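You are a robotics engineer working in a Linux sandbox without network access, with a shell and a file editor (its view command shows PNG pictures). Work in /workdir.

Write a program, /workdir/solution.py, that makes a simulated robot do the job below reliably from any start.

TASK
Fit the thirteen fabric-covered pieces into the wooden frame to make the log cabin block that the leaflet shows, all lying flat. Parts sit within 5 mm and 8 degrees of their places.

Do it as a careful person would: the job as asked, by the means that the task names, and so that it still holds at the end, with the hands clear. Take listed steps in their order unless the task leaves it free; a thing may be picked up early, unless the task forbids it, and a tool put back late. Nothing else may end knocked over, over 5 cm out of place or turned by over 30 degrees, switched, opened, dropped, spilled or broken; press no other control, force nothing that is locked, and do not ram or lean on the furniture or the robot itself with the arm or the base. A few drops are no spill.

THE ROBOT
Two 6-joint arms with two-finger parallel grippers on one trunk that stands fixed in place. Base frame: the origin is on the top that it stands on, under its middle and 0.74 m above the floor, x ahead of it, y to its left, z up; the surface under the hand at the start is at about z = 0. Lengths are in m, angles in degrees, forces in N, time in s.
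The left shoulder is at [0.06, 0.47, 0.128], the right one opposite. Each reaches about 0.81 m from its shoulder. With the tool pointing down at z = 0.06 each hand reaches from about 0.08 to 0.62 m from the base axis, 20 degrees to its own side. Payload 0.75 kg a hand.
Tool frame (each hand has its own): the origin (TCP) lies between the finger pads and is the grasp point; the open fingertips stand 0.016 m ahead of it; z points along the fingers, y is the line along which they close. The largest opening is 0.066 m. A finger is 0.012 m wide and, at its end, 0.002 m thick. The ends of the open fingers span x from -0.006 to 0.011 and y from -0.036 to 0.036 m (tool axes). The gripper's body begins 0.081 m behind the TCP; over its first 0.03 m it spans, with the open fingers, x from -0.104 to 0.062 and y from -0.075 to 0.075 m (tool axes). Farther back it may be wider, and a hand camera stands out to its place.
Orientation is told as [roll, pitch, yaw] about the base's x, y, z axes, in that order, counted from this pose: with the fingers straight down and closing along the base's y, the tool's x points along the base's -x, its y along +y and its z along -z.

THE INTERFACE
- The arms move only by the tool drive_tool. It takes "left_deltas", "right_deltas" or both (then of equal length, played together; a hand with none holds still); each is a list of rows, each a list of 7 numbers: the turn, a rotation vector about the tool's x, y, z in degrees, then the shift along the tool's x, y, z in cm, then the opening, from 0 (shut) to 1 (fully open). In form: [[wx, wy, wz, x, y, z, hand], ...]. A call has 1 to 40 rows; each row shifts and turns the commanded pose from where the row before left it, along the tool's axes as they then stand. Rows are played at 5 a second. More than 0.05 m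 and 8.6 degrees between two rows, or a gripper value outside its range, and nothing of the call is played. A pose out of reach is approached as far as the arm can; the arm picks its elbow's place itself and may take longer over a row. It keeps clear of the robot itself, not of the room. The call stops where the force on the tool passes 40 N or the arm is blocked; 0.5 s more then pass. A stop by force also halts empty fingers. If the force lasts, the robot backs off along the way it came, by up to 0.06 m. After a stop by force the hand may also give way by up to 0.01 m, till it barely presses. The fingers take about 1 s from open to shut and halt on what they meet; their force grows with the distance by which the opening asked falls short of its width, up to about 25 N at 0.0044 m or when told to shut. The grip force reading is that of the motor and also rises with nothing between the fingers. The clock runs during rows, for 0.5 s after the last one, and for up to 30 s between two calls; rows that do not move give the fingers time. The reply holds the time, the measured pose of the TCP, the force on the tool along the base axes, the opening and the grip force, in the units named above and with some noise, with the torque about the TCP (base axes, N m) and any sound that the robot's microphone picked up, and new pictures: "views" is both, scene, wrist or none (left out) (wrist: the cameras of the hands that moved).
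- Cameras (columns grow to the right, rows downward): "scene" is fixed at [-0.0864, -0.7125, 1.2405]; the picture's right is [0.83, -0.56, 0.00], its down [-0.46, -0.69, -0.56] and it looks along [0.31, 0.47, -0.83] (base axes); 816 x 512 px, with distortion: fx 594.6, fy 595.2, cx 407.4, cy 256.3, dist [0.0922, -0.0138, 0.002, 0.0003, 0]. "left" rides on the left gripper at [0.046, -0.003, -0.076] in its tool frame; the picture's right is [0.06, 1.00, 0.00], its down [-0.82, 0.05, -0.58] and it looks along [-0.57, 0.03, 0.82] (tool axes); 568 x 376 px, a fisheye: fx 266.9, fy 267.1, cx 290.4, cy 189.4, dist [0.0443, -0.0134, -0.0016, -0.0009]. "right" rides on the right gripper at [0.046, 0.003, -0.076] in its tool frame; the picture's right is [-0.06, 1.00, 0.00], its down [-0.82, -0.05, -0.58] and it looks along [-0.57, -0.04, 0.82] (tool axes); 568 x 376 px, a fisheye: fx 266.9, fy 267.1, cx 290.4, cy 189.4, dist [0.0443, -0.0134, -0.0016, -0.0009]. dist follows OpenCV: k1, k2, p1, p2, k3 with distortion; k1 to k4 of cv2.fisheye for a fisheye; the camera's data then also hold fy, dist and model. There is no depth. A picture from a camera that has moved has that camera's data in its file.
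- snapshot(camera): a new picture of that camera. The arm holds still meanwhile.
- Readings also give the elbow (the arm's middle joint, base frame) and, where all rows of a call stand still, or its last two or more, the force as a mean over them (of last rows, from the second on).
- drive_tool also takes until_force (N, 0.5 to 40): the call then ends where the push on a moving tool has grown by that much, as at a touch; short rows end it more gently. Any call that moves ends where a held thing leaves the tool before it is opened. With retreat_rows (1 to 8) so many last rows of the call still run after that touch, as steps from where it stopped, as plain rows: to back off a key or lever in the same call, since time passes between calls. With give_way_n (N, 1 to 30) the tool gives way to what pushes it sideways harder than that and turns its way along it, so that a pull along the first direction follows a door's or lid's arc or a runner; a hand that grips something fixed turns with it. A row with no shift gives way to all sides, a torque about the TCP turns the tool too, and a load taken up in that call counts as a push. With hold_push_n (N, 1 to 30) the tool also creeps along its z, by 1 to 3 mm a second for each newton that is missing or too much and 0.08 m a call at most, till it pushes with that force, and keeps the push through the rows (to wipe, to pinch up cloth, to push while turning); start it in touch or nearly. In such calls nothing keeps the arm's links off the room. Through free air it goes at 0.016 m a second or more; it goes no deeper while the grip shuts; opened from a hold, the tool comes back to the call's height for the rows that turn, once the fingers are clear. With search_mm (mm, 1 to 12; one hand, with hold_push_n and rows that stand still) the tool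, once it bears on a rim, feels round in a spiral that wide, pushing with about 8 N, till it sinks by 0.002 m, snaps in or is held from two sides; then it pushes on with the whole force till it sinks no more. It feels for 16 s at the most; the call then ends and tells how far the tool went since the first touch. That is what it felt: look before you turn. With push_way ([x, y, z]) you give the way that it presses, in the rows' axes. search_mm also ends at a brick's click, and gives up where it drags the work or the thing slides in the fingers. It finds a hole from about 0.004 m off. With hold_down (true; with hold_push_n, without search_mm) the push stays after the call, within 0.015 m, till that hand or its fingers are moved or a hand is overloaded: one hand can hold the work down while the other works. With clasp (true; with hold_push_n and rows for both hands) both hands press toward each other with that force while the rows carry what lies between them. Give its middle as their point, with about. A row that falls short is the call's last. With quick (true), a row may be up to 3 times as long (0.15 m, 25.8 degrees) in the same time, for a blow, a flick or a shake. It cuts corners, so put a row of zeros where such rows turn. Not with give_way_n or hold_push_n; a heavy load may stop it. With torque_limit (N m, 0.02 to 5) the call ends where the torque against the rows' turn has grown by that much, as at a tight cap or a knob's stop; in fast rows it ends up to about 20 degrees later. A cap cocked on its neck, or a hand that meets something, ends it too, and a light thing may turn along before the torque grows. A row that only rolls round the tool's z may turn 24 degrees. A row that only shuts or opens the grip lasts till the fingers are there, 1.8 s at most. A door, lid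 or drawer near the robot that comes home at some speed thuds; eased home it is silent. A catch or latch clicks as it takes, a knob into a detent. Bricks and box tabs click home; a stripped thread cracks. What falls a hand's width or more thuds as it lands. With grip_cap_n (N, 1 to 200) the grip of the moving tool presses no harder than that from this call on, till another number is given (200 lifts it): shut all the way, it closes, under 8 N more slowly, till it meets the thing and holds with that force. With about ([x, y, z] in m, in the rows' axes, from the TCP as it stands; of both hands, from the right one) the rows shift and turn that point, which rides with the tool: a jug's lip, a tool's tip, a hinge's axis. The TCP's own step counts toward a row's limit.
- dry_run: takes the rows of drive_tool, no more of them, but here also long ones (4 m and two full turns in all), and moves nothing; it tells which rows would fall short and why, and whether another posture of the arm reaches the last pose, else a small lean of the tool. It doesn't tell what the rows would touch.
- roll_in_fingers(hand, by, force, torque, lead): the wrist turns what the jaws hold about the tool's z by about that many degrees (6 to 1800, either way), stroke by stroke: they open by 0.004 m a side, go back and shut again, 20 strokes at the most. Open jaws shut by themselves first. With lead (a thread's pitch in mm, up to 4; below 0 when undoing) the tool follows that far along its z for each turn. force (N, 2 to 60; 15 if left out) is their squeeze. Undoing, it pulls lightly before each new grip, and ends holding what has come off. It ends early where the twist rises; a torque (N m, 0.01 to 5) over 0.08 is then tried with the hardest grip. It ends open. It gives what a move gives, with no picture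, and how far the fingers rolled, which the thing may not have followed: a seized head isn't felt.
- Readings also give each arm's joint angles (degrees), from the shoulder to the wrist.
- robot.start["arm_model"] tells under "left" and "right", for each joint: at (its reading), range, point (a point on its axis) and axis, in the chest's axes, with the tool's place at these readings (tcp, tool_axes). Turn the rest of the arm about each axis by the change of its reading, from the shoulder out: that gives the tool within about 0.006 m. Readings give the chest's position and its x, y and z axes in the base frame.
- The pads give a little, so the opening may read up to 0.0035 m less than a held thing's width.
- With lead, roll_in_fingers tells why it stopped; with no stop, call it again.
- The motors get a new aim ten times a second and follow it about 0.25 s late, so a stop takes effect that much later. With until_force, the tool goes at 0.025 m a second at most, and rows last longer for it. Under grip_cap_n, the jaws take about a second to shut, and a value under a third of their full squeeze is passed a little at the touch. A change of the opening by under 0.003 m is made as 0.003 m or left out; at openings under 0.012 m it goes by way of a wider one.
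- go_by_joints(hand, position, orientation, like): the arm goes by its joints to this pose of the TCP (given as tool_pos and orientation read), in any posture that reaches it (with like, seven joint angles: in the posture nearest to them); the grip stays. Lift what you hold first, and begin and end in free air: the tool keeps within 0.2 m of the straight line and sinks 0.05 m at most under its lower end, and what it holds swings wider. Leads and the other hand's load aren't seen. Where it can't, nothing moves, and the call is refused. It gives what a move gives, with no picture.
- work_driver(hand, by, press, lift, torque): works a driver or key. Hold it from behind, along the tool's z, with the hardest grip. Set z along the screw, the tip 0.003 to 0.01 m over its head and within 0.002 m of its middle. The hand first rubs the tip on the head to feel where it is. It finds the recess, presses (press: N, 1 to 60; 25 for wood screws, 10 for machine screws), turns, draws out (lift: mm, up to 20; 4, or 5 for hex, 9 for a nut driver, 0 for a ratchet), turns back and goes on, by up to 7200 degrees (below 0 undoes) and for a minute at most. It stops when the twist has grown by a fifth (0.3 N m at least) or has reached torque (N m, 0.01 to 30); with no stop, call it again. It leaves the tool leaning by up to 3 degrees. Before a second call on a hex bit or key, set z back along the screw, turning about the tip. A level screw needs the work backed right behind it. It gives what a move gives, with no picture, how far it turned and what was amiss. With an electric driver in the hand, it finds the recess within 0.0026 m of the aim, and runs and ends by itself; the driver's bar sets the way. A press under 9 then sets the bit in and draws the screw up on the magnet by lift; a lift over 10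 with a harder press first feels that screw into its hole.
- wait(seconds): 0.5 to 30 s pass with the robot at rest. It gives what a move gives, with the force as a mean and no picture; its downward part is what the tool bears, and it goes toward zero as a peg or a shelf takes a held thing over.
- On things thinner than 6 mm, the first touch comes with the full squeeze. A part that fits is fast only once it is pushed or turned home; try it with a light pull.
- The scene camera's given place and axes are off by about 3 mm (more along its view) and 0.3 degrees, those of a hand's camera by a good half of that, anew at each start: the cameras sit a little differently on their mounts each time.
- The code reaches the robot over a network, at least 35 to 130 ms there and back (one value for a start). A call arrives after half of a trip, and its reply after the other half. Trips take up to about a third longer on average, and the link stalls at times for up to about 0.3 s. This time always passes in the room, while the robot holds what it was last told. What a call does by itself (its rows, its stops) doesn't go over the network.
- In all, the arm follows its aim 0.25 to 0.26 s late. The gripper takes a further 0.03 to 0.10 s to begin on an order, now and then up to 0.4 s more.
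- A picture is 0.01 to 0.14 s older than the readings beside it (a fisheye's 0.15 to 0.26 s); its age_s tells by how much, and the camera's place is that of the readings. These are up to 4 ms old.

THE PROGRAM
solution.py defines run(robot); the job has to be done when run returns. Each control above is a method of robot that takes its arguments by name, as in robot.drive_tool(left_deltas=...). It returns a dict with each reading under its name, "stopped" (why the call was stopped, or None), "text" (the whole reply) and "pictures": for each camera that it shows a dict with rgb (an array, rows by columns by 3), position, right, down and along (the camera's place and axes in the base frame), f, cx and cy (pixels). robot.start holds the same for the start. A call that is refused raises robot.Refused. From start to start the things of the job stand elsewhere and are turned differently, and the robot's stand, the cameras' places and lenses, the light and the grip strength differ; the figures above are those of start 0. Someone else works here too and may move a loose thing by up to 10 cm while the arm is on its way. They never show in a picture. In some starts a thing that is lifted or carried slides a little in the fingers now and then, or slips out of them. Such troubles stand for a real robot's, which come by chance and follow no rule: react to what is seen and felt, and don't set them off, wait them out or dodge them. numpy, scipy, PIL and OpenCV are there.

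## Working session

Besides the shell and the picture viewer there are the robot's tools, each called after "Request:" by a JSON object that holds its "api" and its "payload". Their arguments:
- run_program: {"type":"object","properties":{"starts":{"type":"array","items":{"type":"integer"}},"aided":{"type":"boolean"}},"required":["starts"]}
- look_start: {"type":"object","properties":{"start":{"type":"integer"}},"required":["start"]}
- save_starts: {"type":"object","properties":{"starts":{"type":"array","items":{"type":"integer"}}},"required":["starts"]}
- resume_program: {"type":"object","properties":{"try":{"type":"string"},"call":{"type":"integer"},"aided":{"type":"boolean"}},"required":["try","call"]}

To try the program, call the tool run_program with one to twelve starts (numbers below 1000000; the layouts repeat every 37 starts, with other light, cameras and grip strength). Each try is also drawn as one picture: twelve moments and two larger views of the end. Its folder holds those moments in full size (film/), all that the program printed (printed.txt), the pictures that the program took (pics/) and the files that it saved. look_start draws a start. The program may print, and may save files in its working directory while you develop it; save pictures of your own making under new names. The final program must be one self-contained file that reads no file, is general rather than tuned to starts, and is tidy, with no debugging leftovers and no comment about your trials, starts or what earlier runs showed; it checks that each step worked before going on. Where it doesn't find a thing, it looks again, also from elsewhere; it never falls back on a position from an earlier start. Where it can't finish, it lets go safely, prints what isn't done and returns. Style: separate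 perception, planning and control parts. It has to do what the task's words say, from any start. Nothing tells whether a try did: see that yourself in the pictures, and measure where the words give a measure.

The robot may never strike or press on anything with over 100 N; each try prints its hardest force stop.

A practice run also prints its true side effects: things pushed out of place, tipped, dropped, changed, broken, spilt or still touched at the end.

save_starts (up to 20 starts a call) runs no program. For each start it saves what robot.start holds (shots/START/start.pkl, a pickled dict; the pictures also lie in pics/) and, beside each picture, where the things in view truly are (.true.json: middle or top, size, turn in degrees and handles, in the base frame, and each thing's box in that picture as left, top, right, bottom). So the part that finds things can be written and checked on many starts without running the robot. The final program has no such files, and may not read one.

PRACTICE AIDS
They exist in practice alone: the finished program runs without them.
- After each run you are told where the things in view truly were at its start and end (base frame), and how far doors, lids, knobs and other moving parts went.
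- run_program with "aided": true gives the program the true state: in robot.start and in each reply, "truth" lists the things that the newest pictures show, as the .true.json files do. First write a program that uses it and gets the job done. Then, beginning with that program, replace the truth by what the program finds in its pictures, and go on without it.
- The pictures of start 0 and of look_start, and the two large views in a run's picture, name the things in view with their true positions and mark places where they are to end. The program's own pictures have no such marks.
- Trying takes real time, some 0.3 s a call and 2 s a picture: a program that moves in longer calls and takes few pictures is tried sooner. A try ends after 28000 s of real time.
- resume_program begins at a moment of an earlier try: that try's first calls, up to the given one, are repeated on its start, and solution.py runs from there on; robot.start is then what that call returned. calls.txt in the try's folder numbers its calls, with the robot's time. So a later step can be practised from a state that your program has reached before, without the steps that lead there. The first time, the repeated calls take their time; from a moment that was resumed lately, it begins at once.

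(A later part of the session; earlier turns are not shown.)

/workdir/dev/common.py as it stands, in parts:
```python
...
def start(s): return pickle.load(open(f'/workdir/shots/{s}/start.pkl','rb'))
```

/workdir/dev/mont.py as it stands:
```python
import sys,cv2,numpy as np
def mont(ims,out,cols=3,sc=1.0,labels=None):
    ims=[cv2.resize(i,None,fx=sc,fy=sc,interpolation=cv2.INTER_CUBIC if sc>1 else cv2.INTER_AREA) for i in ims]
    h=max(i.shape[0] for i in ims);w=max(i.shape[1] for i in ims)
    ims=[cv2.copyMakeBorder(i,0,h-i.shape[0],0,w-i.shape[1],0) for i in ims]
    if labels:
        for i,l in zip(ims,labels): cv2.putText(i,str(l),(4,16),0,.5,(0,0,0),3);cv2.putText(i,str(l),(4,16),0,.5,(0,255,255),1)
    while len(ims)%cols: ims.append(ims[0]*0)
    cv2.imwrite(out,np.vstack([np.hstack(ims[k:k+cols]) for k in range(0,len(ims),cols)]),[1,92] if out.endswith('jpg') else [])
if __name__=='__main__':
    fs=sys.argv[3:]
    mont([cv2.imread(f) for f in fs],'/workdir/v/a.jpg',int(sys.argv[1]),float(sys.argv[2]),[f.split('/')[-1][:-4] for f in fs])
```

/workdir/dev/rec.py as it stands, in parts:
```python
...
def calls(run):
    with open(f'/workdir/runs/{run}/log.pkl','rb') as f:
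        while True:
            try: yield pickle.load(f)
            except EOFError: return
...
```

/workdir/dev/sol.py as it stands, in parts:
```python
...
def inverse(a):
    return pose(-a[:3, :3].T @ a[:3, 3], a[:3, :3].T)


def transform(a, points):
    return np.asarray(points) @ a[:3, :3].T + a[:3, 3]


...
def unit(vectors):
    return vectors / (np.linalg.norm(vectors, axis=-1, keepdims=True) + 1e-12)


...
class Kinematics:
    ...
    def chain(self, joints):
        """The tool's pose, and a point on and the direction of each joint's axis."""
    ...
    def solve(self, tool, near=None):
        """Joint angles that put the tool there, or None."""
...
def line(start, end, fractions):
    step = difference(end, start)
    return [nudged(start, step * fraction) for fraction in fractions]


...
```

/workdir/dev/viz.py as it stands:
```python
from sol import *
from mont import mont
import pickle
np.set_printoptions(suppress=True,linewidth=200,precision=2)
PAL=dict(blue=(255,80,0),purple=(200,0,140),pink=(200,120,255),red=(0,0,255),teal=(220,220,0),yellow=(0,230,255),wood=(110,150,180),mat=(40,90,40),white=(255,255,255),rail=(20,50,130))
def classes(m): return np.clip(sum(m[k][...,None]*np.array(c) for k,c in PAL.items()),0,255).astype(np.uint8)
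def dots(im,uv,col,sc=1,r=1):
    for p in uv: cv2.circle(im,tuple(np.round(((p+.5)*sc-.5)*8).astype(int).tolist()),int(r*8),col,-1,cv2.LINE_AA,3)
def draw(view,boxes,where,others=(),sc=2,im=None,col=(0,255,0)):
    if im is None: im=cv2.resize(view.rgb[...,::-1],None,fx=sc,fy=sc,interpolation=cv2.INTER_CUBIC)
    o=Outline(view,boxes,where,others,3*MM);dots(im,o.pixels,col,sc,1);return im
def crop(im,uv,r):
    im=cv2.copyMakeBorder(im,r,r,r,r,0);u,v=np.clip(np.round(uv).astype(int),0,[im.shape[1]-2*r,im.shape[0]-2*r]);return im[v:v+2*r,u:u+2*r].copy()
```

Request:
{"api": "run_program", "payload": {"starts": [9,10,15], "aided": true}}

```text
start 9: the program ran to its end; ended at 66 s after 902 calls; force stops 0; side effects: none; picture: runs/013_start9/film.png
truly, at the start (base frame, m): block frame middle [0.33, -0.04, 0.01], turned -90.0 degrees; fabric square middle [0.188, 0.224, 0.01], turned 132.0 degrees; fabric square middle [0.338, -0.278, 0.016], turned -168.0 degrees; short fabric log middle [0.485, 0.313, 0.01], turned -120.0 degrees; short fabric log middle [0.333, -0.408, 0.016], turned -86.0 degrees; short fabric log middle [0.11, 0.163, 0.01], turned 153.0 degrees; short fabric log middle [0.428, -0.243, 0.016], turned -176.0 degrees; long fabric log middle [0.261, -0.411, 0.016], turned 96.0 degrees; long fabric log middle [0.164, -0.251, 0.01], turned 84.0 degrees; long fabric log middle [0.464, -0.305, 0.016], turned 163.0 degrees; long fabric log middle [0.376, 0.422, 0.01], turned 10.0 degrees; long fabric log middle [0.169, -0.085, 0.01], turned -102.0 degrees; long fabric log middle [0.396, 0.193, 0.016], turned -90.0 degrees; long fabric log middle [0.233, 0.346, 0.01], turned 91.0 degrees; small design board middle [0.34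, 0.235, 0.003], turned -90.0 degrees; large design board middle [0.354, -0.314, 0.003], turned -86.0 degrees
truly, at the end (base frame, m): block frame middle [0.33, -0.04, 0.01], turned -90.0 degrees; fabric square middle [0.188, 0.224, 0.01], turned 132.0 degrees; fabric square middle [0.338, -0.278, 0.016], turned -168.0 degrees; short fabric log middle [0.485, 0.313, 0.01], turned -120.0 degrees; short fabric log middle [0.333, -0.408, 0.016], turned -86.0 degrees; short fabric log middle [0.11, 0.163, 0.01], turned 153.0 degrees; short fabric log middle [0.428, -0.243, 0.016], turned -176.0 degrees; long fabric log middle [0.261, -0.411, 0.016], turned 96.0 degrees; long fabric log middle [0.164, -0.251, 0.01], turned 84.0 degrees; long fabric log middle [0.464, -0.305, 0.016], turned 163.0 degrees; long fabric log middle [0.376, 0.422, 0.01], turned 10.0 degrees; long fabric log middle [0.169, -0.085, 0.01], turned -102.0 degrees; long fabric log middle [0.396, 0.193, 0.016], turned -90.0 degrees; long fabric log middle [0.233, 0.346, 0.01], turned 91.0 degrees; large design board middle [0.354, -0.314, 0.003], turned -86.0 degrees; small design board middle [0.34, 0.235, 0.003], turned -90.0 degrees

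start 10: the program ran to its end; ended at 59 s after 902 calls; force stops 0; side effects: none; picture: runs/013_start10/film.png
truly, at the start (base frame, m): block frame middle [0.33, -0.04, 0.01], turned -90.0 degrees; fabric square middle [0.19, 0.229, 0.01], turned -159.0 degrees; fabric square middle [0.186, -0.1, 0.01], turned -80.0 degrees; short fabric log middle [0.509, 0.372, 0.01], turned -11.0 degrees; short fabric log middle [0.319, -0.411, 0.016], turned -88.0 degrees; short fabric log middle [0.482, 0.261, 0.01], turned -49.0 degrees; short fabric log middle [0.408, -0.213, 0.016], turned -41.0 degrees; long fabric log middle [0.236, -0.406, 0.016], turned 99.0 degrees; long fabric log middle [0.077, -0.181, 0.01], turned 12.0 degrees; long fabric log middle [0.374, -0.372, 0.016], turned -88.0 degrees; long fabric log middle [0.417, 0.151, 0.016], turned -132.0 degrees; long fabric log middle [0.314, -0.277, 0.016], turned -88.0 degrees; long fabric log middle [0.093, 0.274, 0.01], turned 132.0 degrees; long fabric log middle [0.284, 0.265, 0.016], turned -90.0 degrees; small design board middle [0.34, 0.235, 0.003], turned -90.0 degrees; large design board middle [0.344, -0.318, 0.003], turned -88.0 degrees
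truly, at the end (base frame, m): block frame middle [0.33, -0.04, 0.01], turned -90.0 degrees; fabric square middle [0.19, 0.229, 0.01], turned -159.0 degrees; fabric square middle [0.186, -0.1, 0.01], turned -80.0 degrees; short fabric log middle [0.509, 0.372, 0.01], turned -11.0 degrees; short fabric log middle [0.319, -0.411, 0.016], turned -88.0 degrees; short fabric log middle [0.482, 0.261, 0.01], turned -49.0 degrees; short fabric log middle [0.408, -0.213, 0.016], turned -41.0 degrees; long fabric log middle [0.236, -0.406, 0.016], turned 99.0 degrees; long fabric log middle [0.077, -0.181, 0.01], turned 12.0 degrees; long fabric log middle [0.374, -0.372, 0.016], turned -88.0 degrees; long fabric log middle [0.417, 0.151, 0.016], turned -132.0 degrees; long fabric log middle [0.314, -0.277, 0.016], turned -88.0 degrees; long fabric log middle [0.093, 0.274, 0.01], turned 132.0 degrees; long fabric log middle [0.284, 0.265, 0.016], turned -90.0 degrees; large design board middle [0.344, -0.318, 0.003], turned -88.0 degrees; log cabin leaflet middle [0.638, -0.061, 0.133], turned -89.0 degrees

start 15: the program ran to its end; ended at 68 s after 902 calls; force stops 0; side effects: none; picture: runs/013_start15/film.png
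truly, at the start (base frame, m): block frame middle [0.33, -0.04, 0.01], turned -90.0 degrees; fabric square middle [0.467, -0.111, 0.01], turned -13.0 degrees; fabric square middle [0.509, -0.337, 0.01], turned 109.0 degrees; short fabric log middle [0.449, 0.353, 0.016], turned -143.0 degrees; short fabric log middle [0.345, -0.249, 0.016], turned -179.0 degrees; short fabric log middle [0.17, 0.111, 0.01], turned 114.0 degrees; short fabric log middle [0.429, -0.273, 0.016], turned -99.0 degrees; long fabric log middle [0.222, -0.335, 0.015], turned 27.0 degrees; long fabric log middle [0.212, -0.266, 0.014], turned -169.0 degrees; long fabric log middle [0.375, -0.36, 0.016], turned -89.0 degrees; long fabric log middle [0.078, 0.211, 0.01], turned 121.0 degrees; long fabric log middle [0.118, -0.13, 0.01], turned -80.0 degrees; long fabric log middle [0.425, 0.21, 0.016], turned 117.0 degrees; long fabric log middle [0.284, 0.264, 0.016], turned -105.0 degrees; small design board middle [0.349, 0.25, 0.003], turned -99.0 degrees; large design board middle [0.346, -0.305, 0.003], turned -89.0 degrees
truly, at the end (base frame, m): block frame middle [0.33, -0.04, 0.01], turned -90.0 degrees; fabric square middle [0.467, -0.111, 0.01], turned -13.0 degrees; fabric square middle [0.509, -0.337, 0.01], turned 109.0 degrees; short fabric log middle [0.449, 0.353, 0.016], turned -143.0 degrees; short fabric log middle [0.345, -0.249, 0.016], turned -179.0 degrees; short fabric log middle [0.17, 0.111, 0.01], turned 114.0 degrees; short fabric log middle [0.429, -0.273, 0.016], turned -99.0 degrees; long fabric log middle [0.222, -0.335, 0.015], turned 27.0 degrees; long fabric log middle [0.212, -0.266, 0.014], turned -169.0 degrees; long fabric log middle [0.375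, -0.36, 0.016], turned -89.0 degrees; long fabric log middle [0.078, 0.211, 0.01], turned 121.0 degrees; long fabric log middle [0.118, -0.13, 0.01], turned -80.0 degrees; long fabric log middle [0.425, 0.21, 0.016], turned 117.0 degrees; long fabric log middle [0.284, 0.264, 0.016], turned -105.0 degrees; small design board middle [0.349, 0.25, 0.003], turned -99.0 degrees; large design board middle [0.346, -0.305, 0.003], turned -89.0 degrees
```

```bash
cd /workdir/dev && cat > body.py <<'E'
from viz import *
import glob,re,collections,common
KIN={s:Kinematics(common.start(0),s) for s in('left','right')}
def load():
    B=[];F=[];C=collections.Counter()
    for f in sorted(glob.glob('/workdir/runs/*/body.pkl')):
        for e in pickle.load(open(f,'rb')):
            m=re.search(r'\(row (\d+): ([^;]*); short by ([\d.]+) m and ([\d.]+) deg',e['text'])
            k=int(m[1])-1 if m else len(e['path'])
            C[(e['side'],m[2] if m else e['text'][:30],k>=e['n0'])]+=1
            if 'refused' in e['text']: continue
            for i in range(max(0,k-3),k): F.append((e['side'],e['path'][i],e['J'][i]))
            if m and 'body' in m[2] and k>=e['n0']:
                p,q=e['path'][k-1],e['path'][k];d=float(m[3]);L=np.linalg.norm((q-p)[:3,3])
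                b=line(q,p,[min(1.5,d/L)])[0];B.append((e['side'],e['mast'],b,KIN[e['side']].solve(b,e['J'][k]),d,L,unit((q-p)[:3,3])))
    return B,F,C
if __name__=='__main__':
    B,F,C=load();print(C);print(np.percentile([b[4]/b[5] for b in B],[0,5,25,50,75,95,100]));print(collections.Counter(round(b[4]*1000) for b in B if abs(b[5]-.02)<1e-4))
    # clearance of simple hand points
    for mast in(True,False):
        S=[b for b in B if b[1]==mast and b[3] is not None]
        c=lambda b:np.array([0,0,0.]) if mast else np.array([.06,KIN[b[0]].sign*.47,0])
        print('mast' if mast else 'base',len(S))
        for z in(0,-.04,-.08,-.12,-.16,-.2):
            P=np.array([transform(b[2],Z*z)-c(b) for b in S]);print(z,np.percentile(np.hypot(P[:,0],P[:,1]),[0,5,25,50,75,95,100])*1000)
E
python3 body.py
```

```text
Counter({('right', "the arm would meet the robot's body", True): 955, ('right', "the arm would meet the robot's body", False): 661, ('left', "the arm would meet the robot's body", True): 501, ('left', "the arm would meet the robot's body", False): 321, ('right', 'every row is in reach', True): 179, ('left', 'every row is in reach', True): 76, ('right', "the arm can't take that pose from this posture", False): 3, ('right', "the arm can't take that pose from this posture", True): 2, ('left', 'joint 6 at its end (1 is at the shoulder)', False): 1, ('left', "the arm can't take that pose from this posture", False): 1})
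[0.15 0.2  0.4  0.65 0.9  1.1  1.2 ]
Counter({5: 87, 4: 79, 13: 74, 16: 73, 9: 71, 19: 69, 7: 65, 22: 63, 12: 63, 21: 63, 8: 61, 10: 61, 11: 60, 6: 60, 17: 59, 18: 57, 15: 56, 14: 56, 20: 56, 23: 43, 24: 13, 3: 1})
mast 538
0 [ 36.    83.85 148.   180.5  233.75 287.   310.  ]
-0.04 [ 63.51 101.29 152.23 179.34 226.17 276.17 310.08]
-0.08 [ 91.21 119.48 157.74 179.45 217.93 270.78 333.76]
-0.12 [118.96 137.68 163.26 179.4  207.71 273.4  360.04]
-0.16 [145.49 155.39 166.59 178.31 202.53 277.75 386.5 ]
-0.2 [162.73 165.99 168.77 178.47 203.7  281.02 413.12]
base 916
0 [ 40.    61.75 122.   149.   171.17 215.25 306.  ]
-0.04 [ 39.75  66.7  125.51 152.62 171.9  200.95 322.23]
-0.08 [ 39.49  71.97 126.43 158.29 175.02 195.21 338.65]
-0.12 [ 36.81  67.62 126.16 158.68 179.52 209.84 355.21]
-0.16 [ 19.81  64.37 128.65 159.92 185.49 227.82 371.92]
-0.2 [ 13.58  61.27 127.3  160.69 195.3  250.62 388.74]
```

```bash
cd /workdir/dev && cat > t24.py <<'E'
from body import *
B,F,C=load()
def pts(side,j):
    t,P,A=KIN[side].chain(j);return t,P
S=[b for b in B if b[3] is not None]
im=np.full((900,1600,3),255,np.uint8)
def plot(k,x,y,col,sx=1000,sy=1000,x0=0,y0=0):
    ox,oy=(k%4)*400,(k//4)*450+430
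    for a,b in zip(x,y): cv2.circle(im,(int(ox+(a-x0)*sx),int(oy-(b-y0)*sy)),1,col,-1)
    for g in np.arange(0,.41,.05): cv2.line(im,(int(ox+g*1000),oy),(int(ox+g*1000),oy+8),(0,0,0));cv2.line(im,(ox,int(oy-g*1000)),(ox+8,int(oy-g*1000)),(0,0,0))
for row,mast in enumerate((True,False)):
    for D,col in(([(f[0],f[2]) for f in F],(200,200,200)),([(b[0],b[3]) for b in S if b[1]==mast],(0,0,255))):
        T=[pts(*d) for d in D];c=np.array([[0,0,0.] if mast else [.06,KIN[d[0]].sign*.47,0] for d in D])
        for k,z in enumerate((0,-.1,-.2)):
            P=np.array([transform(t,Z*z) for t,_ in T])-c;plot(row*4+k,np.hypot(P[:,0],P[:,1]),P[:,2],col)
        if mast:
            P=np.array([transform(t,Z*-.2) for t,_ in T]);plot(3,P[:,0],np.abs(P[:,1]),col)
        else:
            plot(7,[d[1][2]/DEG*.002 for d in D],[d[1][4]/DEG*.002+.1 for d in D],col)
cv2.imwrite('/workdir/v/a.jpg',im)
E
rm -f ../v/a.jpg; python3 t24.py
```

```text
(no output)
```

View /workdir/v/a.jpg

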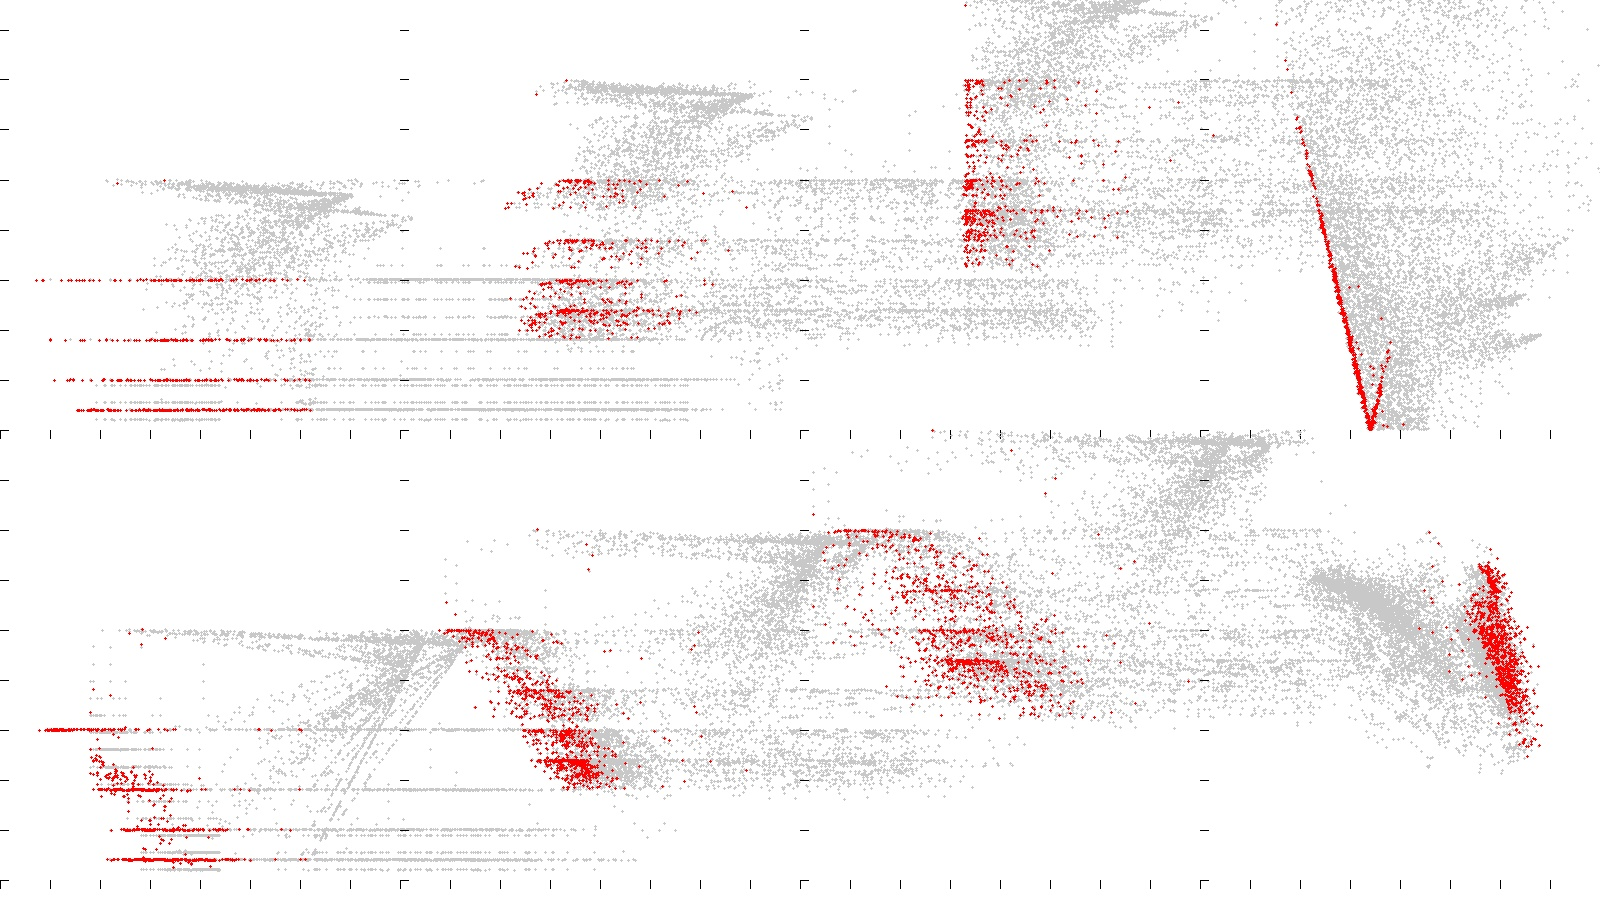

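```bash
cd /workdir/dev && cat > t25.py <<'E'
from body import *
from scipy.optimize import least_squares
B,F,C=load()
S=[b for b in B if b[3] is not None]
for s in KIN:
    j1=np.array([b[3][0] for b in S if b[0]==s])/DEG;print(s,np.percentile(j1[j1>70],[0,5,25,50,75,95,100]),'free max',np.sort([f[2][0]/DEG for f in F if f[0]==s])[-4:],'min',min(f[2][0]/DEG for f in F if f[0]==s),j1.min())
S=[b for b in S if b[3][0]<75.5*DEG and b[4]<b[5]]
print(len(S))
def geo(side,j):
    t,P,A=KIN[side].chain(j);return t,P
def prep(D):
    T=np.array([geo(*d)[0] for d in D]);P=np.array([geo(*d)[1] for d in D]);return T,P
TB,PB=prep([(b[0],b[3]) for b in S]);FF=[f for f in F if f[2][2]>110*DEG];TF,PF=prep([(f[0],f[2]) for f in FF])
pickle.dump((S,TB,PB,FF,TF,PF),open('../v/body.pkl','wb'))
# where is the nearest point of the upper arm / base in tool axes?
im=np.full((800,1600,3),255,np.uint8)
def seg(p,a,b):
    u=b-a;s=np.clip(((p-a)*u).sum(-1)/(u*u).sum(-1),0,1)[...,None];return a+s*u
for T,P,col in((TF,PF,(200,200,200)),(TB,PB,(0,0,255))):
    for t,p in zip(T,P):
        for k,q in enumerate((p[1],seg(transform(t,Z*-.1),p[1],p[2]))):
            l=transform(inverse(t),q)
            cv2.circle(im,(int(k*800+400+l[0]*1500),int(400-l[1]*1500)),1 if col[2]==200 else 2,col if col[2]==200 else (int(np.clip(128+l[2]*1500+100,0,255)),0,int(np.clip(128-l[2]*1500-100,0,255))),-1)
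for k in(0,1):
    for r in(.1,.15,.2): cv2.circle(im,(k*800+400,400),int(r*1500),(0,160,0))
cv2.imwrite('/workdir/v/a.jpg',im)
E
rm -f ../v/a.jpg; python3 t25.py
```

```text
left [70.98 75.18 76.62 76.73 76.81 76.94 77.07] free max [77.13 77.13 77.15 77.28] min -66.1921406630688 -66.30092024118672
right [70.24 74.96 76.63 76.78 76.88 77.08 77.77] free max [77.33 77.36 77.43 78.17] min -66.13118033845235 -66.12123585186363
749
```

View /workdir/v/a.jpg

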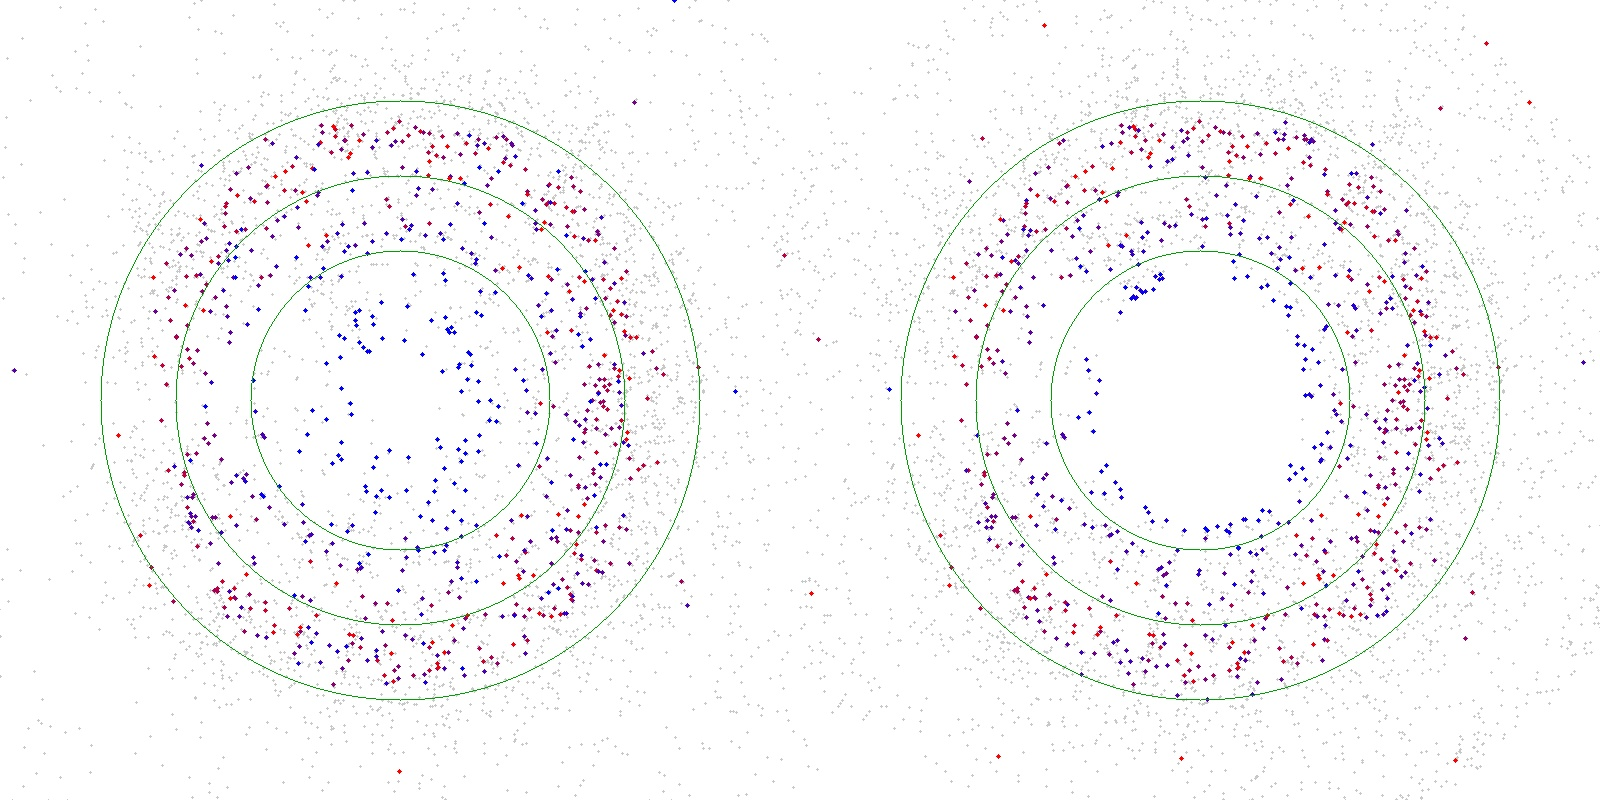

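```bash
cd /workdir/dev && cat > t26.py <<'E'
from body import *
from scipy.optimize import least_squares
S,TB,PB,FF,TF,PF=pickle.load(open('../v/body.pkl','rb'))
ok=np.array([b[3][0]>-65*DEG and b[3][2]>110*DEG for b in S]);print(ok.sum(),len(ok));TB,PB=TB[ok],PB[ok]
print([(b[0],np.round(b[3]/DEG)) for b,o in zip(S,ok) if not o and b[3][0]>-65*DEG][:12])
def seg(p,a,b):
    u=b-a;s=np.clip(((p-a)*u).sum(-1)/(u*u).sum(-1),0,1)[...,None];return np.linalg.norm(p-a-s*u,axis=-1)
def clear(x,T,P,arg=False):
    H=x[4:].reshape(-1,4);H=np.vstack([H,H*(1,-1,1,1)])
    c=np.einsum('nij,kj->nki',T[:,:3,:3],H[:,:3])+T[:,None,:3,3]
    sh=P[:,1][:,None];foot=sh*(1,1,0)
    d=np.stack([seg(c,sh,P[:,2][:,None])-.04,seg(c,foot,foot+Z*x[0])-x[1],np.linalg.norm(c-sh,axis=-1)-x[2]],-1)-H[:,3][None,:,None]
    d=d.reshape(len(T),-1)
    return d.argmin(1) if arg else d.min(1)
def res(x): return np.r_[clear(x,TB,PB),np.minimum(clear(x,TF,PF),0)*.7]*1000
best=None;rng=np.random.default_rng(0)
import sys
n=int(sys.argv[1])
for it in range(12):
    H=np.array([[0,0,0,.03],[0,.05,-.09,.04],[-.08,0,-.11,.04],[.04,0,-.09,.04],[0,0,-.17,.05],[0,.03,-.04,.03],[0,0,-.13,.05]])[:n]+rng.normal(0,.012,(n,4))*(it>0)
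    r=least_squares(res,np.r_[.04+rng.normal(0,.02),.09,.07,0,H.ravel()],loss='soft_l1',f_scale=2,x_scale=.01,max_nfev=60)
    if best is None or r.cost<best.cost: best=r
x=best.x;print(best.cost,np.round(x[:4]*1000));print(np.round(x[4:].reshape(-1,4)*1000))
print('boundary',np.percentile(clear(x,TB,PB)*1000,[0,1,5,25,50,75,95,99,100]));print('free',np.percentile(clear(x,TF,PF)*1000,[0,.1,1,5]))
a=clear(x,TB,PB,True);print(collections.Counter(zip((a//3%n).tolist(),(a%3).tolist())))
E
python3 t26.py 5 & python3 t26.py 7 > /tmp/o7; wait; cat /tmp/o7 | tail -12
```

```text
723 749
[('right', array([ 75.,  27.,  99.,  36.,  64., -49.])), ('left', array([ 73.,  37.,  80.,  39.,  86., -22.])), ('left', array([ 73.,  25., 101.,  49.,  56., 104.])), ('left', array([  75.,   35.,   85.,   31.,   75., -154.])), ('right', array([ 74.,  26., 101.,  37.,  53., 111.]))]
8298.702811722247 [ 31. 116.  30. -59.]
[[   5.   -9.   13.    2.]
 [   0.   40.  -36.   26.]
 [ -96.   26. -124.   11.]
 [  -2.   31.  -91.   50.]
 [   1.   16. -211.   29.]]
boundary [-21.69 -15.68 -11.18  -3.36   1.22   6.28  14.88  26.79 185.57]
free [-19.72 -13.97  -6.89   0.21]
Counter({(1, 1): 335, (3, 1): 164, (0, 1): 141, (1, 0): 44, (2, 1): 21, (2, 0): 11, (3, 0): 5, (0, 0): 2})
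[('right', array([ 75.,  27.,  99.,  36.,  64., -49.])), ('left', array([ 73.,  37.,  80.,  39.,  86., -22.])), ('left', array([ 73.,  25., 101.,  49.,  56., 104.])), ('left', array([  75.,   35.,   85.,   31.,   75., -154.])), ('right', array([ 74.,  26., 101.,  37.,  53., 111.]))]
7897.314673390528 [ 32. 116.  37.  -0.]
[[   5.   -9.   11.    3.]
 [  25.   70.  -57.   -1.]
 [ -94.   25. -125.   13.]
 [  91.   17.  -92.  -24.]
 [   9.  -27. -255.   34.]
 [   0.   40.  -34.   25.]
 [  -6.  -40.  -92.   42.]]
boundary [-21.29 -15.99 -11.2   -3.07   1.1    5.7   14.11  26.89 178.78]
free [-19.8  -14.11  -7.47   0.51]
Counter({(5, 1): 321, (0, 1): 141, (6, 1): 85, (1, 1): 57, (5, 0): 43, (3, 1): 29, (2, 1): 25, (2, 0): 12, (6, 0): 3, (1, 0): 2, (0, 0): 2, (4, 0): 2, (3, 0): 1})
```

```bash
cd /workdir/dev && cat > t27.py <<'E'
from body import *
from scipy.optimize import least_squares
S,TB,PB,FF,TF,PF=pickle.load(open('../v/body.pkl','rb'))
ok=np.array([b[3][0]>-65*DEG and b[3][2]>110*DEG for b in S]);TB,PB=TB[ok],PB[ok]
def seg(p,a,b):
    u=b-a;s=np.clip(((p-a)*u).sum(-1)/(u*u).sum(-1),0,1)[...,None];return np.linalg.norm(p-a-s*u,axis=-1)
def clear(x,T,P):
    H=x[4:].reshape(-1,4);H=np.vstack([H,H*(1,-1,1,1)])
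    c=np.einsum('nij,kj->nki',T[:,:3,:3],H[:,:3])+T[:,None,:3,3]
    sh=P[:,1][:,None];foot=sh*(1,1,0)+(x[2],0,x[0])
    d=np.stack([seg(c,sh,P[:,2][:,None])-.04,np.linalg.norm(c-foot,axis=-1)-x[1]],-1)-H[:,3][None,:,None]
    return d.reshape(len(T),-1).min(1)
def res(x): return np.r_[clear(x,TB,PB),np.minimum(clear(x,TF,PF),0)*.7]*1000
x=np.r_[31,116,0,0, 5,9,13,2, 0,40,-36,26, -96,26,-124,11, -2,31,-91,50]/1000
r=least_squares(res,x,loss='soft_l1',f_scale=2,x_scale=.01);x=r.x;print(r.cost,np.round(x[:4]*1000));print(np.round(x[4:].reshape(-1,4)*1000))
print('boundary',np.percentile(clear(x,TB,PB)*1000,[0,1,5,25,50,75,95,99,100]));print('free',np.percentile(clear(x,TF,PF)*1000,[0,.1,1,5]))
e=clear(x,TB,PB)*1000;sg=np.sign(PB[:,1,1]);d=TB[:,:3,3]-PB[:,1];b=np.arctan2(-sg*d[:,1],d[:,0])/DEG
for lo in range(-80,120,20):
    m=(b>=lo)&(b<lo+20)
    if m.sum()>3: print(lo,m.sum(),np.percentile(e[m],[10,50,90]))
E
python3 t27.py
```

```text
8106.815225060802 [  35.  110.    7. -704.]
[[   5.    8.   11.    4.]
 [   0.   41.  -35.   25.]
 [ -93.   24. -129.   16.]
 [  -2.   32.  -90.   49.]]
boundary [-19.61 -16.03 -11.19  -3.32   1.3    5.87  14.74  26.9  190.38]
free [-18.96 -13.3   -7.24   0.34]
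-80 22 [-1.03  4.88 14.95]
-60 85 [-4.62  4.19 15.29]
-40 106 [-2.25  4.72 12.73]
-20 98 [-9.32 -0.46  8.82]
0 127 [-11.16  -1.27   7.39]
20 96 [-7.43  1.12  7.67]
40 107 [-11.34   0.34  11.11]
60 65 [-8.06 -0.47  9.61]
80 15 [-4.78 -0.36 12.91]
```

```bash
cd /workdir && show(){ awk -v a=$2 -v b=$3 '$1>=a&&$1<=b' runs/012_start$1/notes.txt | grep -v candidate | cut -c1-150 | sed 's/np.float64//g'; echo; }; show 39 150 228; show 72 150 186
```

```text
150 t249 piece q0.99 n183 g11 [-0.5 -0.2 -0.2| 1.15  0.36  0.08] c0.95
153 t253 shut gap=0.0237 [-0.7  0.6 -1.1| 0.33  0.19 -0.06]
155 t255 held q0.89 n74 g1 [-1.6  0.0  0.1| 0.01 -0.50  0.07] hand [ 1.2  0.0 17.0|-0.02 15.16 -0.07]
158 t261 frame q0.71 n40 g0 [-1.3 -0.1  0.2| 0.04 -0.12  0.36]
158 t261 held q0.90 n82 g0 [ 1.7  0.0 -0.5|-0.06  0.56  0.03] hand [-0.3  0.0 17.9| 0.07 15.72 -0.11]
160 t263 frame q0.70 n46 g0 [-0.6 -0.1 -0.6|-0.21  0.01 -0.25]
160 t263 held q0.87 n59 g0 [-0.3 -0.0  0.1| 0.01  0.04  0.02] hand [-0.0  0.0 17.7| 0.01 15.76 -0.12]
163 t268 step above [ 1.6  0.8  2.5| 0.21  0.06 -0.18] F[ 1.  0. -4.]
166 t273 step dipped [-0.8  2.2  2.9| 0.51  0.31  0.03] F[ 0. -3. -4.]
168 t275 frame q0.80 n36 g0 [-0.4  0.4  0.1| 0.04 -0.04  0.30]
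168 t275 held q0.87 n79 g0 [ 0.8 -0.0  0.0|-0.14 -0.20 -0.05] hand [-0.8  0.0 17.9| 0.16 15.56 -0.09]
170 t277 frame q0.78 n40 g0 [ 0.1  0.0 -0.1| 0.04  0.02  0.09]
170 t277 held q0.88 n65 g0 [-0.7 -0.0  0.0| 0.00  0.12  0.02] hand [-0.1  0.0 17.7| 0.00 15.68 -0.09]
171 t279 step above [-0.2 -0.9 -0.5|-0.19 -0.24 -0.03] F[  8. -19.  -2.]
172 t281 step dipped [-0.3  0.0 -0.3|-0.07  0.19  0.04] F[ 1. -2.  2.]
173 t283 step pushed [-2.9 -0.8  0.6|-0.06 -0.14  0.04] F[-9. 22. -1.]
177 t287 step level [-2.1  0.8  1.7| 0.57  0.23  0.01] F[-3.  3.  4.]
178 t289 step beside [-1.4 -0.4  0.7|-0.04  0.19  0.15] F[  8. -20.  -1.]
181 t293 step home [-1.4  2.3  8.0| 0.95  0.43  0.01] F[-4.  8. 15.]
183 t294 frame q0.91 n46 g0 [-0.1  0.3 -0.2|-0.00  0.02  0.18]
183 t294 held q0.87 n73 g0 [-0.8 -0.0  0.1| 0.01  0.24 -0.20] hand [ 0.7  0.0 17.4| 0.04 15.92  0.11]
183 t294 inside misfit=[5.2 9.1 9.7] rims=[(0.03), (0.03), (0.02), (0.01)]
185 t297 frame q0.82 n37 g0 [ 0.2 -0.2 -0.1|-0.01 -0.04  0.19]
185 t297 held q0.90 n82 g0 [ 0.3 -0.0  0.0| 0.01  0.20 -0.01] hand [ 0.4  0.0 17.5|-0.03 16.13  0.12]
187 t299 frame q0.85 n35 g0 [-0.0  0.2 -0.1| 0.00 -0.05  0.24]
187 t299 held q0.80 n56 g0 [ 0.7 -0.0  0.0|-0.09  0.39  0.10] hand [-0.3 -0.0 17.7| 0.05 16.51  0.01]
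188 t301 step above [-0.7 -0.2 -0.5| 0.10  0.05  0.01] F[-9. 22.  0.]
189 t303 step dipped [-0.1 -0.2  1.7| 0.11 -0.09  0.02] F[-1.  3.  3.]
194 t309 step pushed [-1.4 -1.1  1.5|-0.15  0.04  0.21] F[  4. -12.   2.]
197 t312 step level [-2.6 -0.9  1.2| 0.09  0.34  0.27] F[  5. -17.   0.]
198 t314 step beside [-0.1  0.3  0.2| 0.07 -0.02  0.36] F[  7. -20.  -2.]
201 t318 step home [-1.2  2.3  8.1| 0.77  0.73  0.08] F[ 3. -6. 12.]
203 t319 frame q0.84 n37 g0 [-0.3 -0.1 -0.2|-0.00  0.01  0.07]
203 t319 held q0.88 n69 g0 [-0.0  0.0 -0.0|-0.00  0.36 -0.26] hand [-0.3 -0.0 17.7| 0.03 16.87  0.27]
203 t319 inside misfit=[4.7 8.9 9.7] rims=[(0.03), (0.03), (0.02), (0.01)]
210 t326 frame q0.81 n227 g11 [ 1.4 -0.6  0.1| 0.10 -0.35 -0.01]
210 t326 piece q0.76 n128 g11 [ 1.6 -0.5  5.4| 2.55 -0.05  0.03] c0.92
220 t356 pressed [ 2.2  4.5 10.2| 1.26 -0.55 -0.18]
226 t362 frame q0.80 n279 g11 [ 0.9  0.3 -0.3|-0.01  0.01 -0.29]
226 t362 piece q0.68 n85 g11 [-4.0  0.1 -1.4|-7.64  0.27 -0.09] c0.68
226 t362 result piece=pink 5-cell piece misfit=[ 4.6 -1.2 -1.8]

151 t238 plan pink 5-cell piece left cost 0.0 lean 0 along 0 roll 0
154 t240 piece q0.90 n113 g11 [ 1.0 -0.6 -1.3|-5.18  0.43 -0.26] c0.84
160 t248 shut gap=0.0236 [ 0.1  0.3 -0.5| 0.02  0.12  0.04]
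162 t250 held q0.84 n133 g1 [ 0.1 -0.0  0.5| 0.04  0.80  0.04] hand [ 0.1 -0.0 17.5|-0.04  0.70 -0.04]
166 t262 frame q0.82 n93 g1 [ 1.5  0.3 -0.2|-0.14  0.03 -0.36]
166 t262 held q0.84 n138 g1 [-0.0  0.1  0.1| 0.03  0.07  0.08] hand [ 0.1  0.1 17.4|-0.03  0.77 -0.12]
168 t264 frame q0.69 n87 g1 [ 1.6  0.1 -0.2|-0.21  0.16 -0.23]
168 t264 held q0.77 n99 g1 [ 0.1  0.1 -0.1|-0.03 -0.16  0.16] hand [ 0.0  0.1 17.5| 0.03  0.61 -0.28]
171 t268 step above [ 0.2  1.1 -0.6| 0.16  0.13  0.17] F[-10.  15.  -0.]
174 t274 step dipped [ 1.2 -1.9 -3.3|-0.64 -0.27  0.19] F[-0.  3. -4.]
175 t275 step pushed [-0.4  1.2 -0.1| 0.17 -0.07  0.03] F[-10.  16.  -1.]
178 t278 step level [-1.2  1.7  0.1| 0.54  0.23  0.06] F[ 1. -3.  2.]
179 t280 step beside [-0.3  1.6  3.2| 0.14  0.34  0.10] F[  9. -16.  -2.]
182 t284 step home [ 0.6  3.1  8.7| 0.74  0.23 -0.02] F[-1.  4. 16.]
184 t285 frame q0.91 n46 g1 [ 0.2  0.1 -0.0|-0.13  0.11 -0.24]
184 t285 held q0.95 n148 g1 [-0.1 -0.1  0.3|-0.04  0.17 -0.16] hand [ 0.1  0.1 17.3| 0.04  0.78 -0.12]
184 t285 inside misfit=[5.8 9.2 9.9] rims=[(0.03), (0.03), (0.02), (0.01)]
186 t288 frame q0.88 n61 g1 [-1.2  0.1  0.1|-0.04  0.05 -0.06]
186 t288 held q0.91 n149 g1 [ 0.0  0.0 -0.1| 0.02  0.02  0.03] hand [ 0.1  0.1 17.4|-0.02  0.80 -0.16]
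```

```bash
cd /workdir && cat > dev/show <<'E'
#!/bin/bash
awk -v a=$2 -v b=$3 '$1>=a&&$1<=b' /workdir/runs/$1/notes.txt | grep -v candidate | grep -E -v "${4:-^$}" | cut -c1-150 | sed 's/np.float64//g; s/ rims=.*//; s/-cell piece//'; echo
E
chmod +x dev/show; dev/show 012_start50 130 150 " frame "; dev/show 012_start50 228 258 ;  dev/show 012_start56 150 213; cd dev; python3 - <<'E'
import rec
for run,ns in (('012_start56',(184,185,186)),('012_start50',(254,255,256,257))):
  for n,(name,kw,r) in enumerate(rec.calls(run)):
    if n in ns: print(n,name,len(list(kw.values())[0]),r.get('stopped'),r['text'][:330].replace('\n',' / '),r.get('right_joint angles'),r.get('left_joint angles'))
E
```

```text
131 t201 held q0.79 n174 g1 [-0.1  0.0  0.3|-0.05  0.14 -0.05] hand [-0.1 -0.0 18.9| 0.05 -0.32  0.00]
134 t205 step above [ 2.1 -0.4  2.8|-0.06 -0.39  0.01] F[11. -5.  2.]
135 t207 step dipped [-0.2  0.3 -0.5| 0.09  0.20  0.18] F[-2.  0.  2.]
138 t211 step pushed [ 0.7 -1.6 -2.1|-0.27 -0.35 -0.17] F[ 19. -11.   1.]
141 t214 step level [ 0.8 -0.9  5.0|-0.08 -0.25 -0.07] F[ 8. -6. 13.]
144 t218 step beside [-1.8 -3.6  4.9|-0.59 -0.61 -0.50] F[-15.   6.   2.]
147 t220 step home [ 0.7 -3.7  7.7|-0.56 -1.13 -0.22] F[ 7. -4. 16.]
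149 t221 held q0.83 n158 g1 [ 0.7 -0.3  0.7| 0.08 -6.60 -0.13] hand [-0.8 -0.3 18.3|-0.08 -6.92  0.14]
149 t221 inside misfit=[ 3.  17.6 -2.8]

229 t338 plan purple 5 right cost 1.9 lean -16 along 0 roll 0
232 t340 piece q0.96 n183 g11 [ 0.2  0.5  1.1|-1.20  0.19 -0.10] c0.87
235 t344 shut gap=0.0234 [-0.7  0.6 -1.2|-0.02 -0.10 -0.20]
237 t346 held q0.99 n175 g1 [ 0.2  0.1 -0.2| 0.10 -0.29  0.16] hand [ 0.8  0.1 17.4|-0.12 15.69 -0.14]
240 t351 frame q0.92 n104 g1 [ 0.0  2.3 -0.2|-0.02 -0.04 -0.20]
240 t351 held q0.98 n171 g1 [ 0.1 -0.0  0.0| 0.05  0.19 -0.01] hand [ 0.7  0.1 17.3|-0.03 15.88 -0.14]
242 t352 frame q0.86 n54 g1 [-0.4 -1.7  0.3|-0.03  0.03 -0.06]
242 t352 held q0.98 n165 g1 [-0.3 -0.0  0.2| 0.03  0.02 -0.03] hand [ 0.9  0.0 17.0|-0.00 15.90 -0.11]
245 t357 step above [ 1.4  0.4 -0.2|-0.04 -0.16  0.11] F[ 12. -10.  -2.]
247 t360 step dipped [-0.1  0.9  1.0| 0.02  0.14 -0.17] F[-6.  5. -3.]
248 t362 step pushed [-0.5  0.1  0.3| 0.12  0.01 -0.04] F[-20.  15.  -1.]
251 t365 step level [-1.1  1.0  2.8| 0.49  0.49 -0.15] F[ 12. -11.  -0.]
252 t367 step beside [-1.1 -0.4  2.4| 0.29  0.25  0.22] F[ 8. -7.  1.]
255 t369 step home [-2.1 -0.1  5.2| 0.51  0.78 -0.06] F[-11.   9.   5.]
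257 t370 frame q0.94 n49 g1 [ 0.1 -1.3  0.0| 0.02  0.01  0.09]
257 t370 held q0.94 n166 g1 [-0.3  0.1 -0.0| 0.15 -0.34 -0.08] hand [ 1.2  0.1 17.0|-0.12 15.56 -0.01]
257 t370 inside misfit=[ 1.5 15.2 17.6]
257 t370 trouble piece=purple 5 why=out of reach
257 t370 trouble piece=purple 5 why=out of reach
257 t370 trouble piece=purple 5 why=out of reach
257 t370 trouble piece=purple 5 why=out of reach
257 t370 trouble piece=purple 5 why=out of reach
257 t370 trouble piece=purple 5 why=out of reach
257 t370 trouble piece=purple 5 why=out of reach
257 t370 trouble piece=purple 5 why=out of reach

150 t231 plan pink 5 left cost 3.0 lean 0 along 0 roll 0
153 t234 piece q0.96 n161 g11 [ 0.3 -0.4  0.2|-3.35  0.11 -0.16] c0.86
159 t241 shut gap=0.0235 [-0.5  0.5 -0.6| 0.09  0.07  0.10]
161 t243 held q1.00 n192 g1 [-0.2  0.1  0.4|-0.59  0.11 -0.00] hand [ 0.7  0.1 17.4| 0.59  0.20  0.00]
185 t262 trouble piece=pink 5 why=fell short
209 t272 put down [ 0.4 -0.5  0.2| 0.11  0.09 -0.20]

184 drive_tool 10 None clock: 261.6 / left_tool_pos: [0.1709, 0.0684, 0.082] / left_orientation: [3.0, 2.6, -121.6] / left_force: [-1.9, 10.5, -0.8] / left_moment: [-0.15, 0.0, 0.08] / left_finger_gap: 0.0235 / left_gripper_force: 27.4 / left_joint angles: [76.5, 16.0, 0.0, 97.4, -4.3, 66.4, -43.5] / left_elbow: [0.0928, 0.3339, 0.4] / right_tool_pos: [0.3182, -0.4863, [-5.1, -19.7, 0.0, 107.5, 2.0, 91.2, -4.4] [76.5, 16.0, 0.0, 97.4, -4.3, 66.4, -43.5]
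185 drive_tool 6 None clock: 262.3 / left_tool_pos: [0.171, 0.0672, 0.0812] / left_orientation: [3.2, 2.4, -121.6] / left_force: [-0.3, 2.2, 1.7] / left_moment: [0.11, 0.04, 0.1] / left_finger_gap: 0.0235 / left_gripper_force: 27.5 / left_joint angles: [76.5, 16.1, 0.0, 97.4, -4.3, 66.1, -43.5] / left_elbow: [0.0928, 0.3339, 0.4] / left hand out of reach, approached a [-5.1, -19.7, 0.0, 107.5, 2.0, 91.2, -4.4] [76.5, 16.1, 0.0, 97.4, -4.3, 66.1, -43.5]
186 dry_run 9 None left hand would fall short: row 1, 2, 3, 4, 5, 6, 7, 8, 9 (row 1: the arm would meet the robot's body; short by 0.009 m and 1.0 degrees; no clear posture reaches the last pose from here; it does with the tool turned by [1.0, 15.0, 0.0] degrees about the base axes) None None
254 drive_tool 1 None clock: 368.6 / left_tool_pos: [0.3134, 0.4698, 0.2395] / left_orientation: [0.7, -1.0, 1.4] / left_force: [2.7, -0.6, 0.5] / left_moment: [0.01, -0.05, 0.07] / left_finger_gap: 0.066 / left_gripper_force: 0.1 / left_joint angles: [0.6, -20.6, 0.0, 108.8, -0.7, 90.9, 1.9] / left_elbow: [0.01, 0.4709, 0.43] / right_tool_pos: [0.3981, 0.0811, 0.0506 [56.6, 64.4, 0.0, 18.3, 6.0, 82.1, -42.6] [0.6, -20.6, 0.0, 108.8, -0.7, 90.9, 1.9]
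255 drive_tool 1 None clock: 369.4 / left_tool_pos: [0.3134, 0.4698, 0.2395] / left_orientation: [0.7, -1.0, 1.4] / left_force: [2.3, -0.8, 0.9] / left_moment: [0.01, -0.04, 0.08] / left_finger_gap: 0.066 / left_gripper_force: 0.0 / left_joint angles: [0.6, -20.6, 0.0, 108.8, -0.7, 90.9, 1.9] / left_elbow: [0.01, 0.4709, 0.43] / right_tool_pos: [0.398, 0.0809, 0.0504] [56.6, 63.5, 0.0, 20.1, 6.0, 81.1, -42.7] [0.6, -20.6, 0.0, 108.8, -0.7, 90.9, 1.9]
256 drive_tool 1 None clock: 370.1 / left_tool_pos: [0.3134, 0.4698, 0.2395] / left_orientation: [0.7, -1.0, 1.4] / left_force: [1.7, -0.4, 0.6] / left_mean force: [1.96, -0.55, -0.31] / left_moment: [0.01, -0.03, 0.05] / left_finger_gap: 0.066 / left_gripper_force: 0.1 / left_joint angles: [0.6, -20.6, 0.0, 108.8, -0.7, 90.9, 1.9] / left_elbow: [0.01, 0.4709, 0.43] / r [56.6, 63.5, 0.0, 20.2, 6.0, 81.0, -42.7] [0.6, -20.6, 0.0, 108.8, -0.7, 90.9, 1.9]
257 snapshot 5 None taken None None
```

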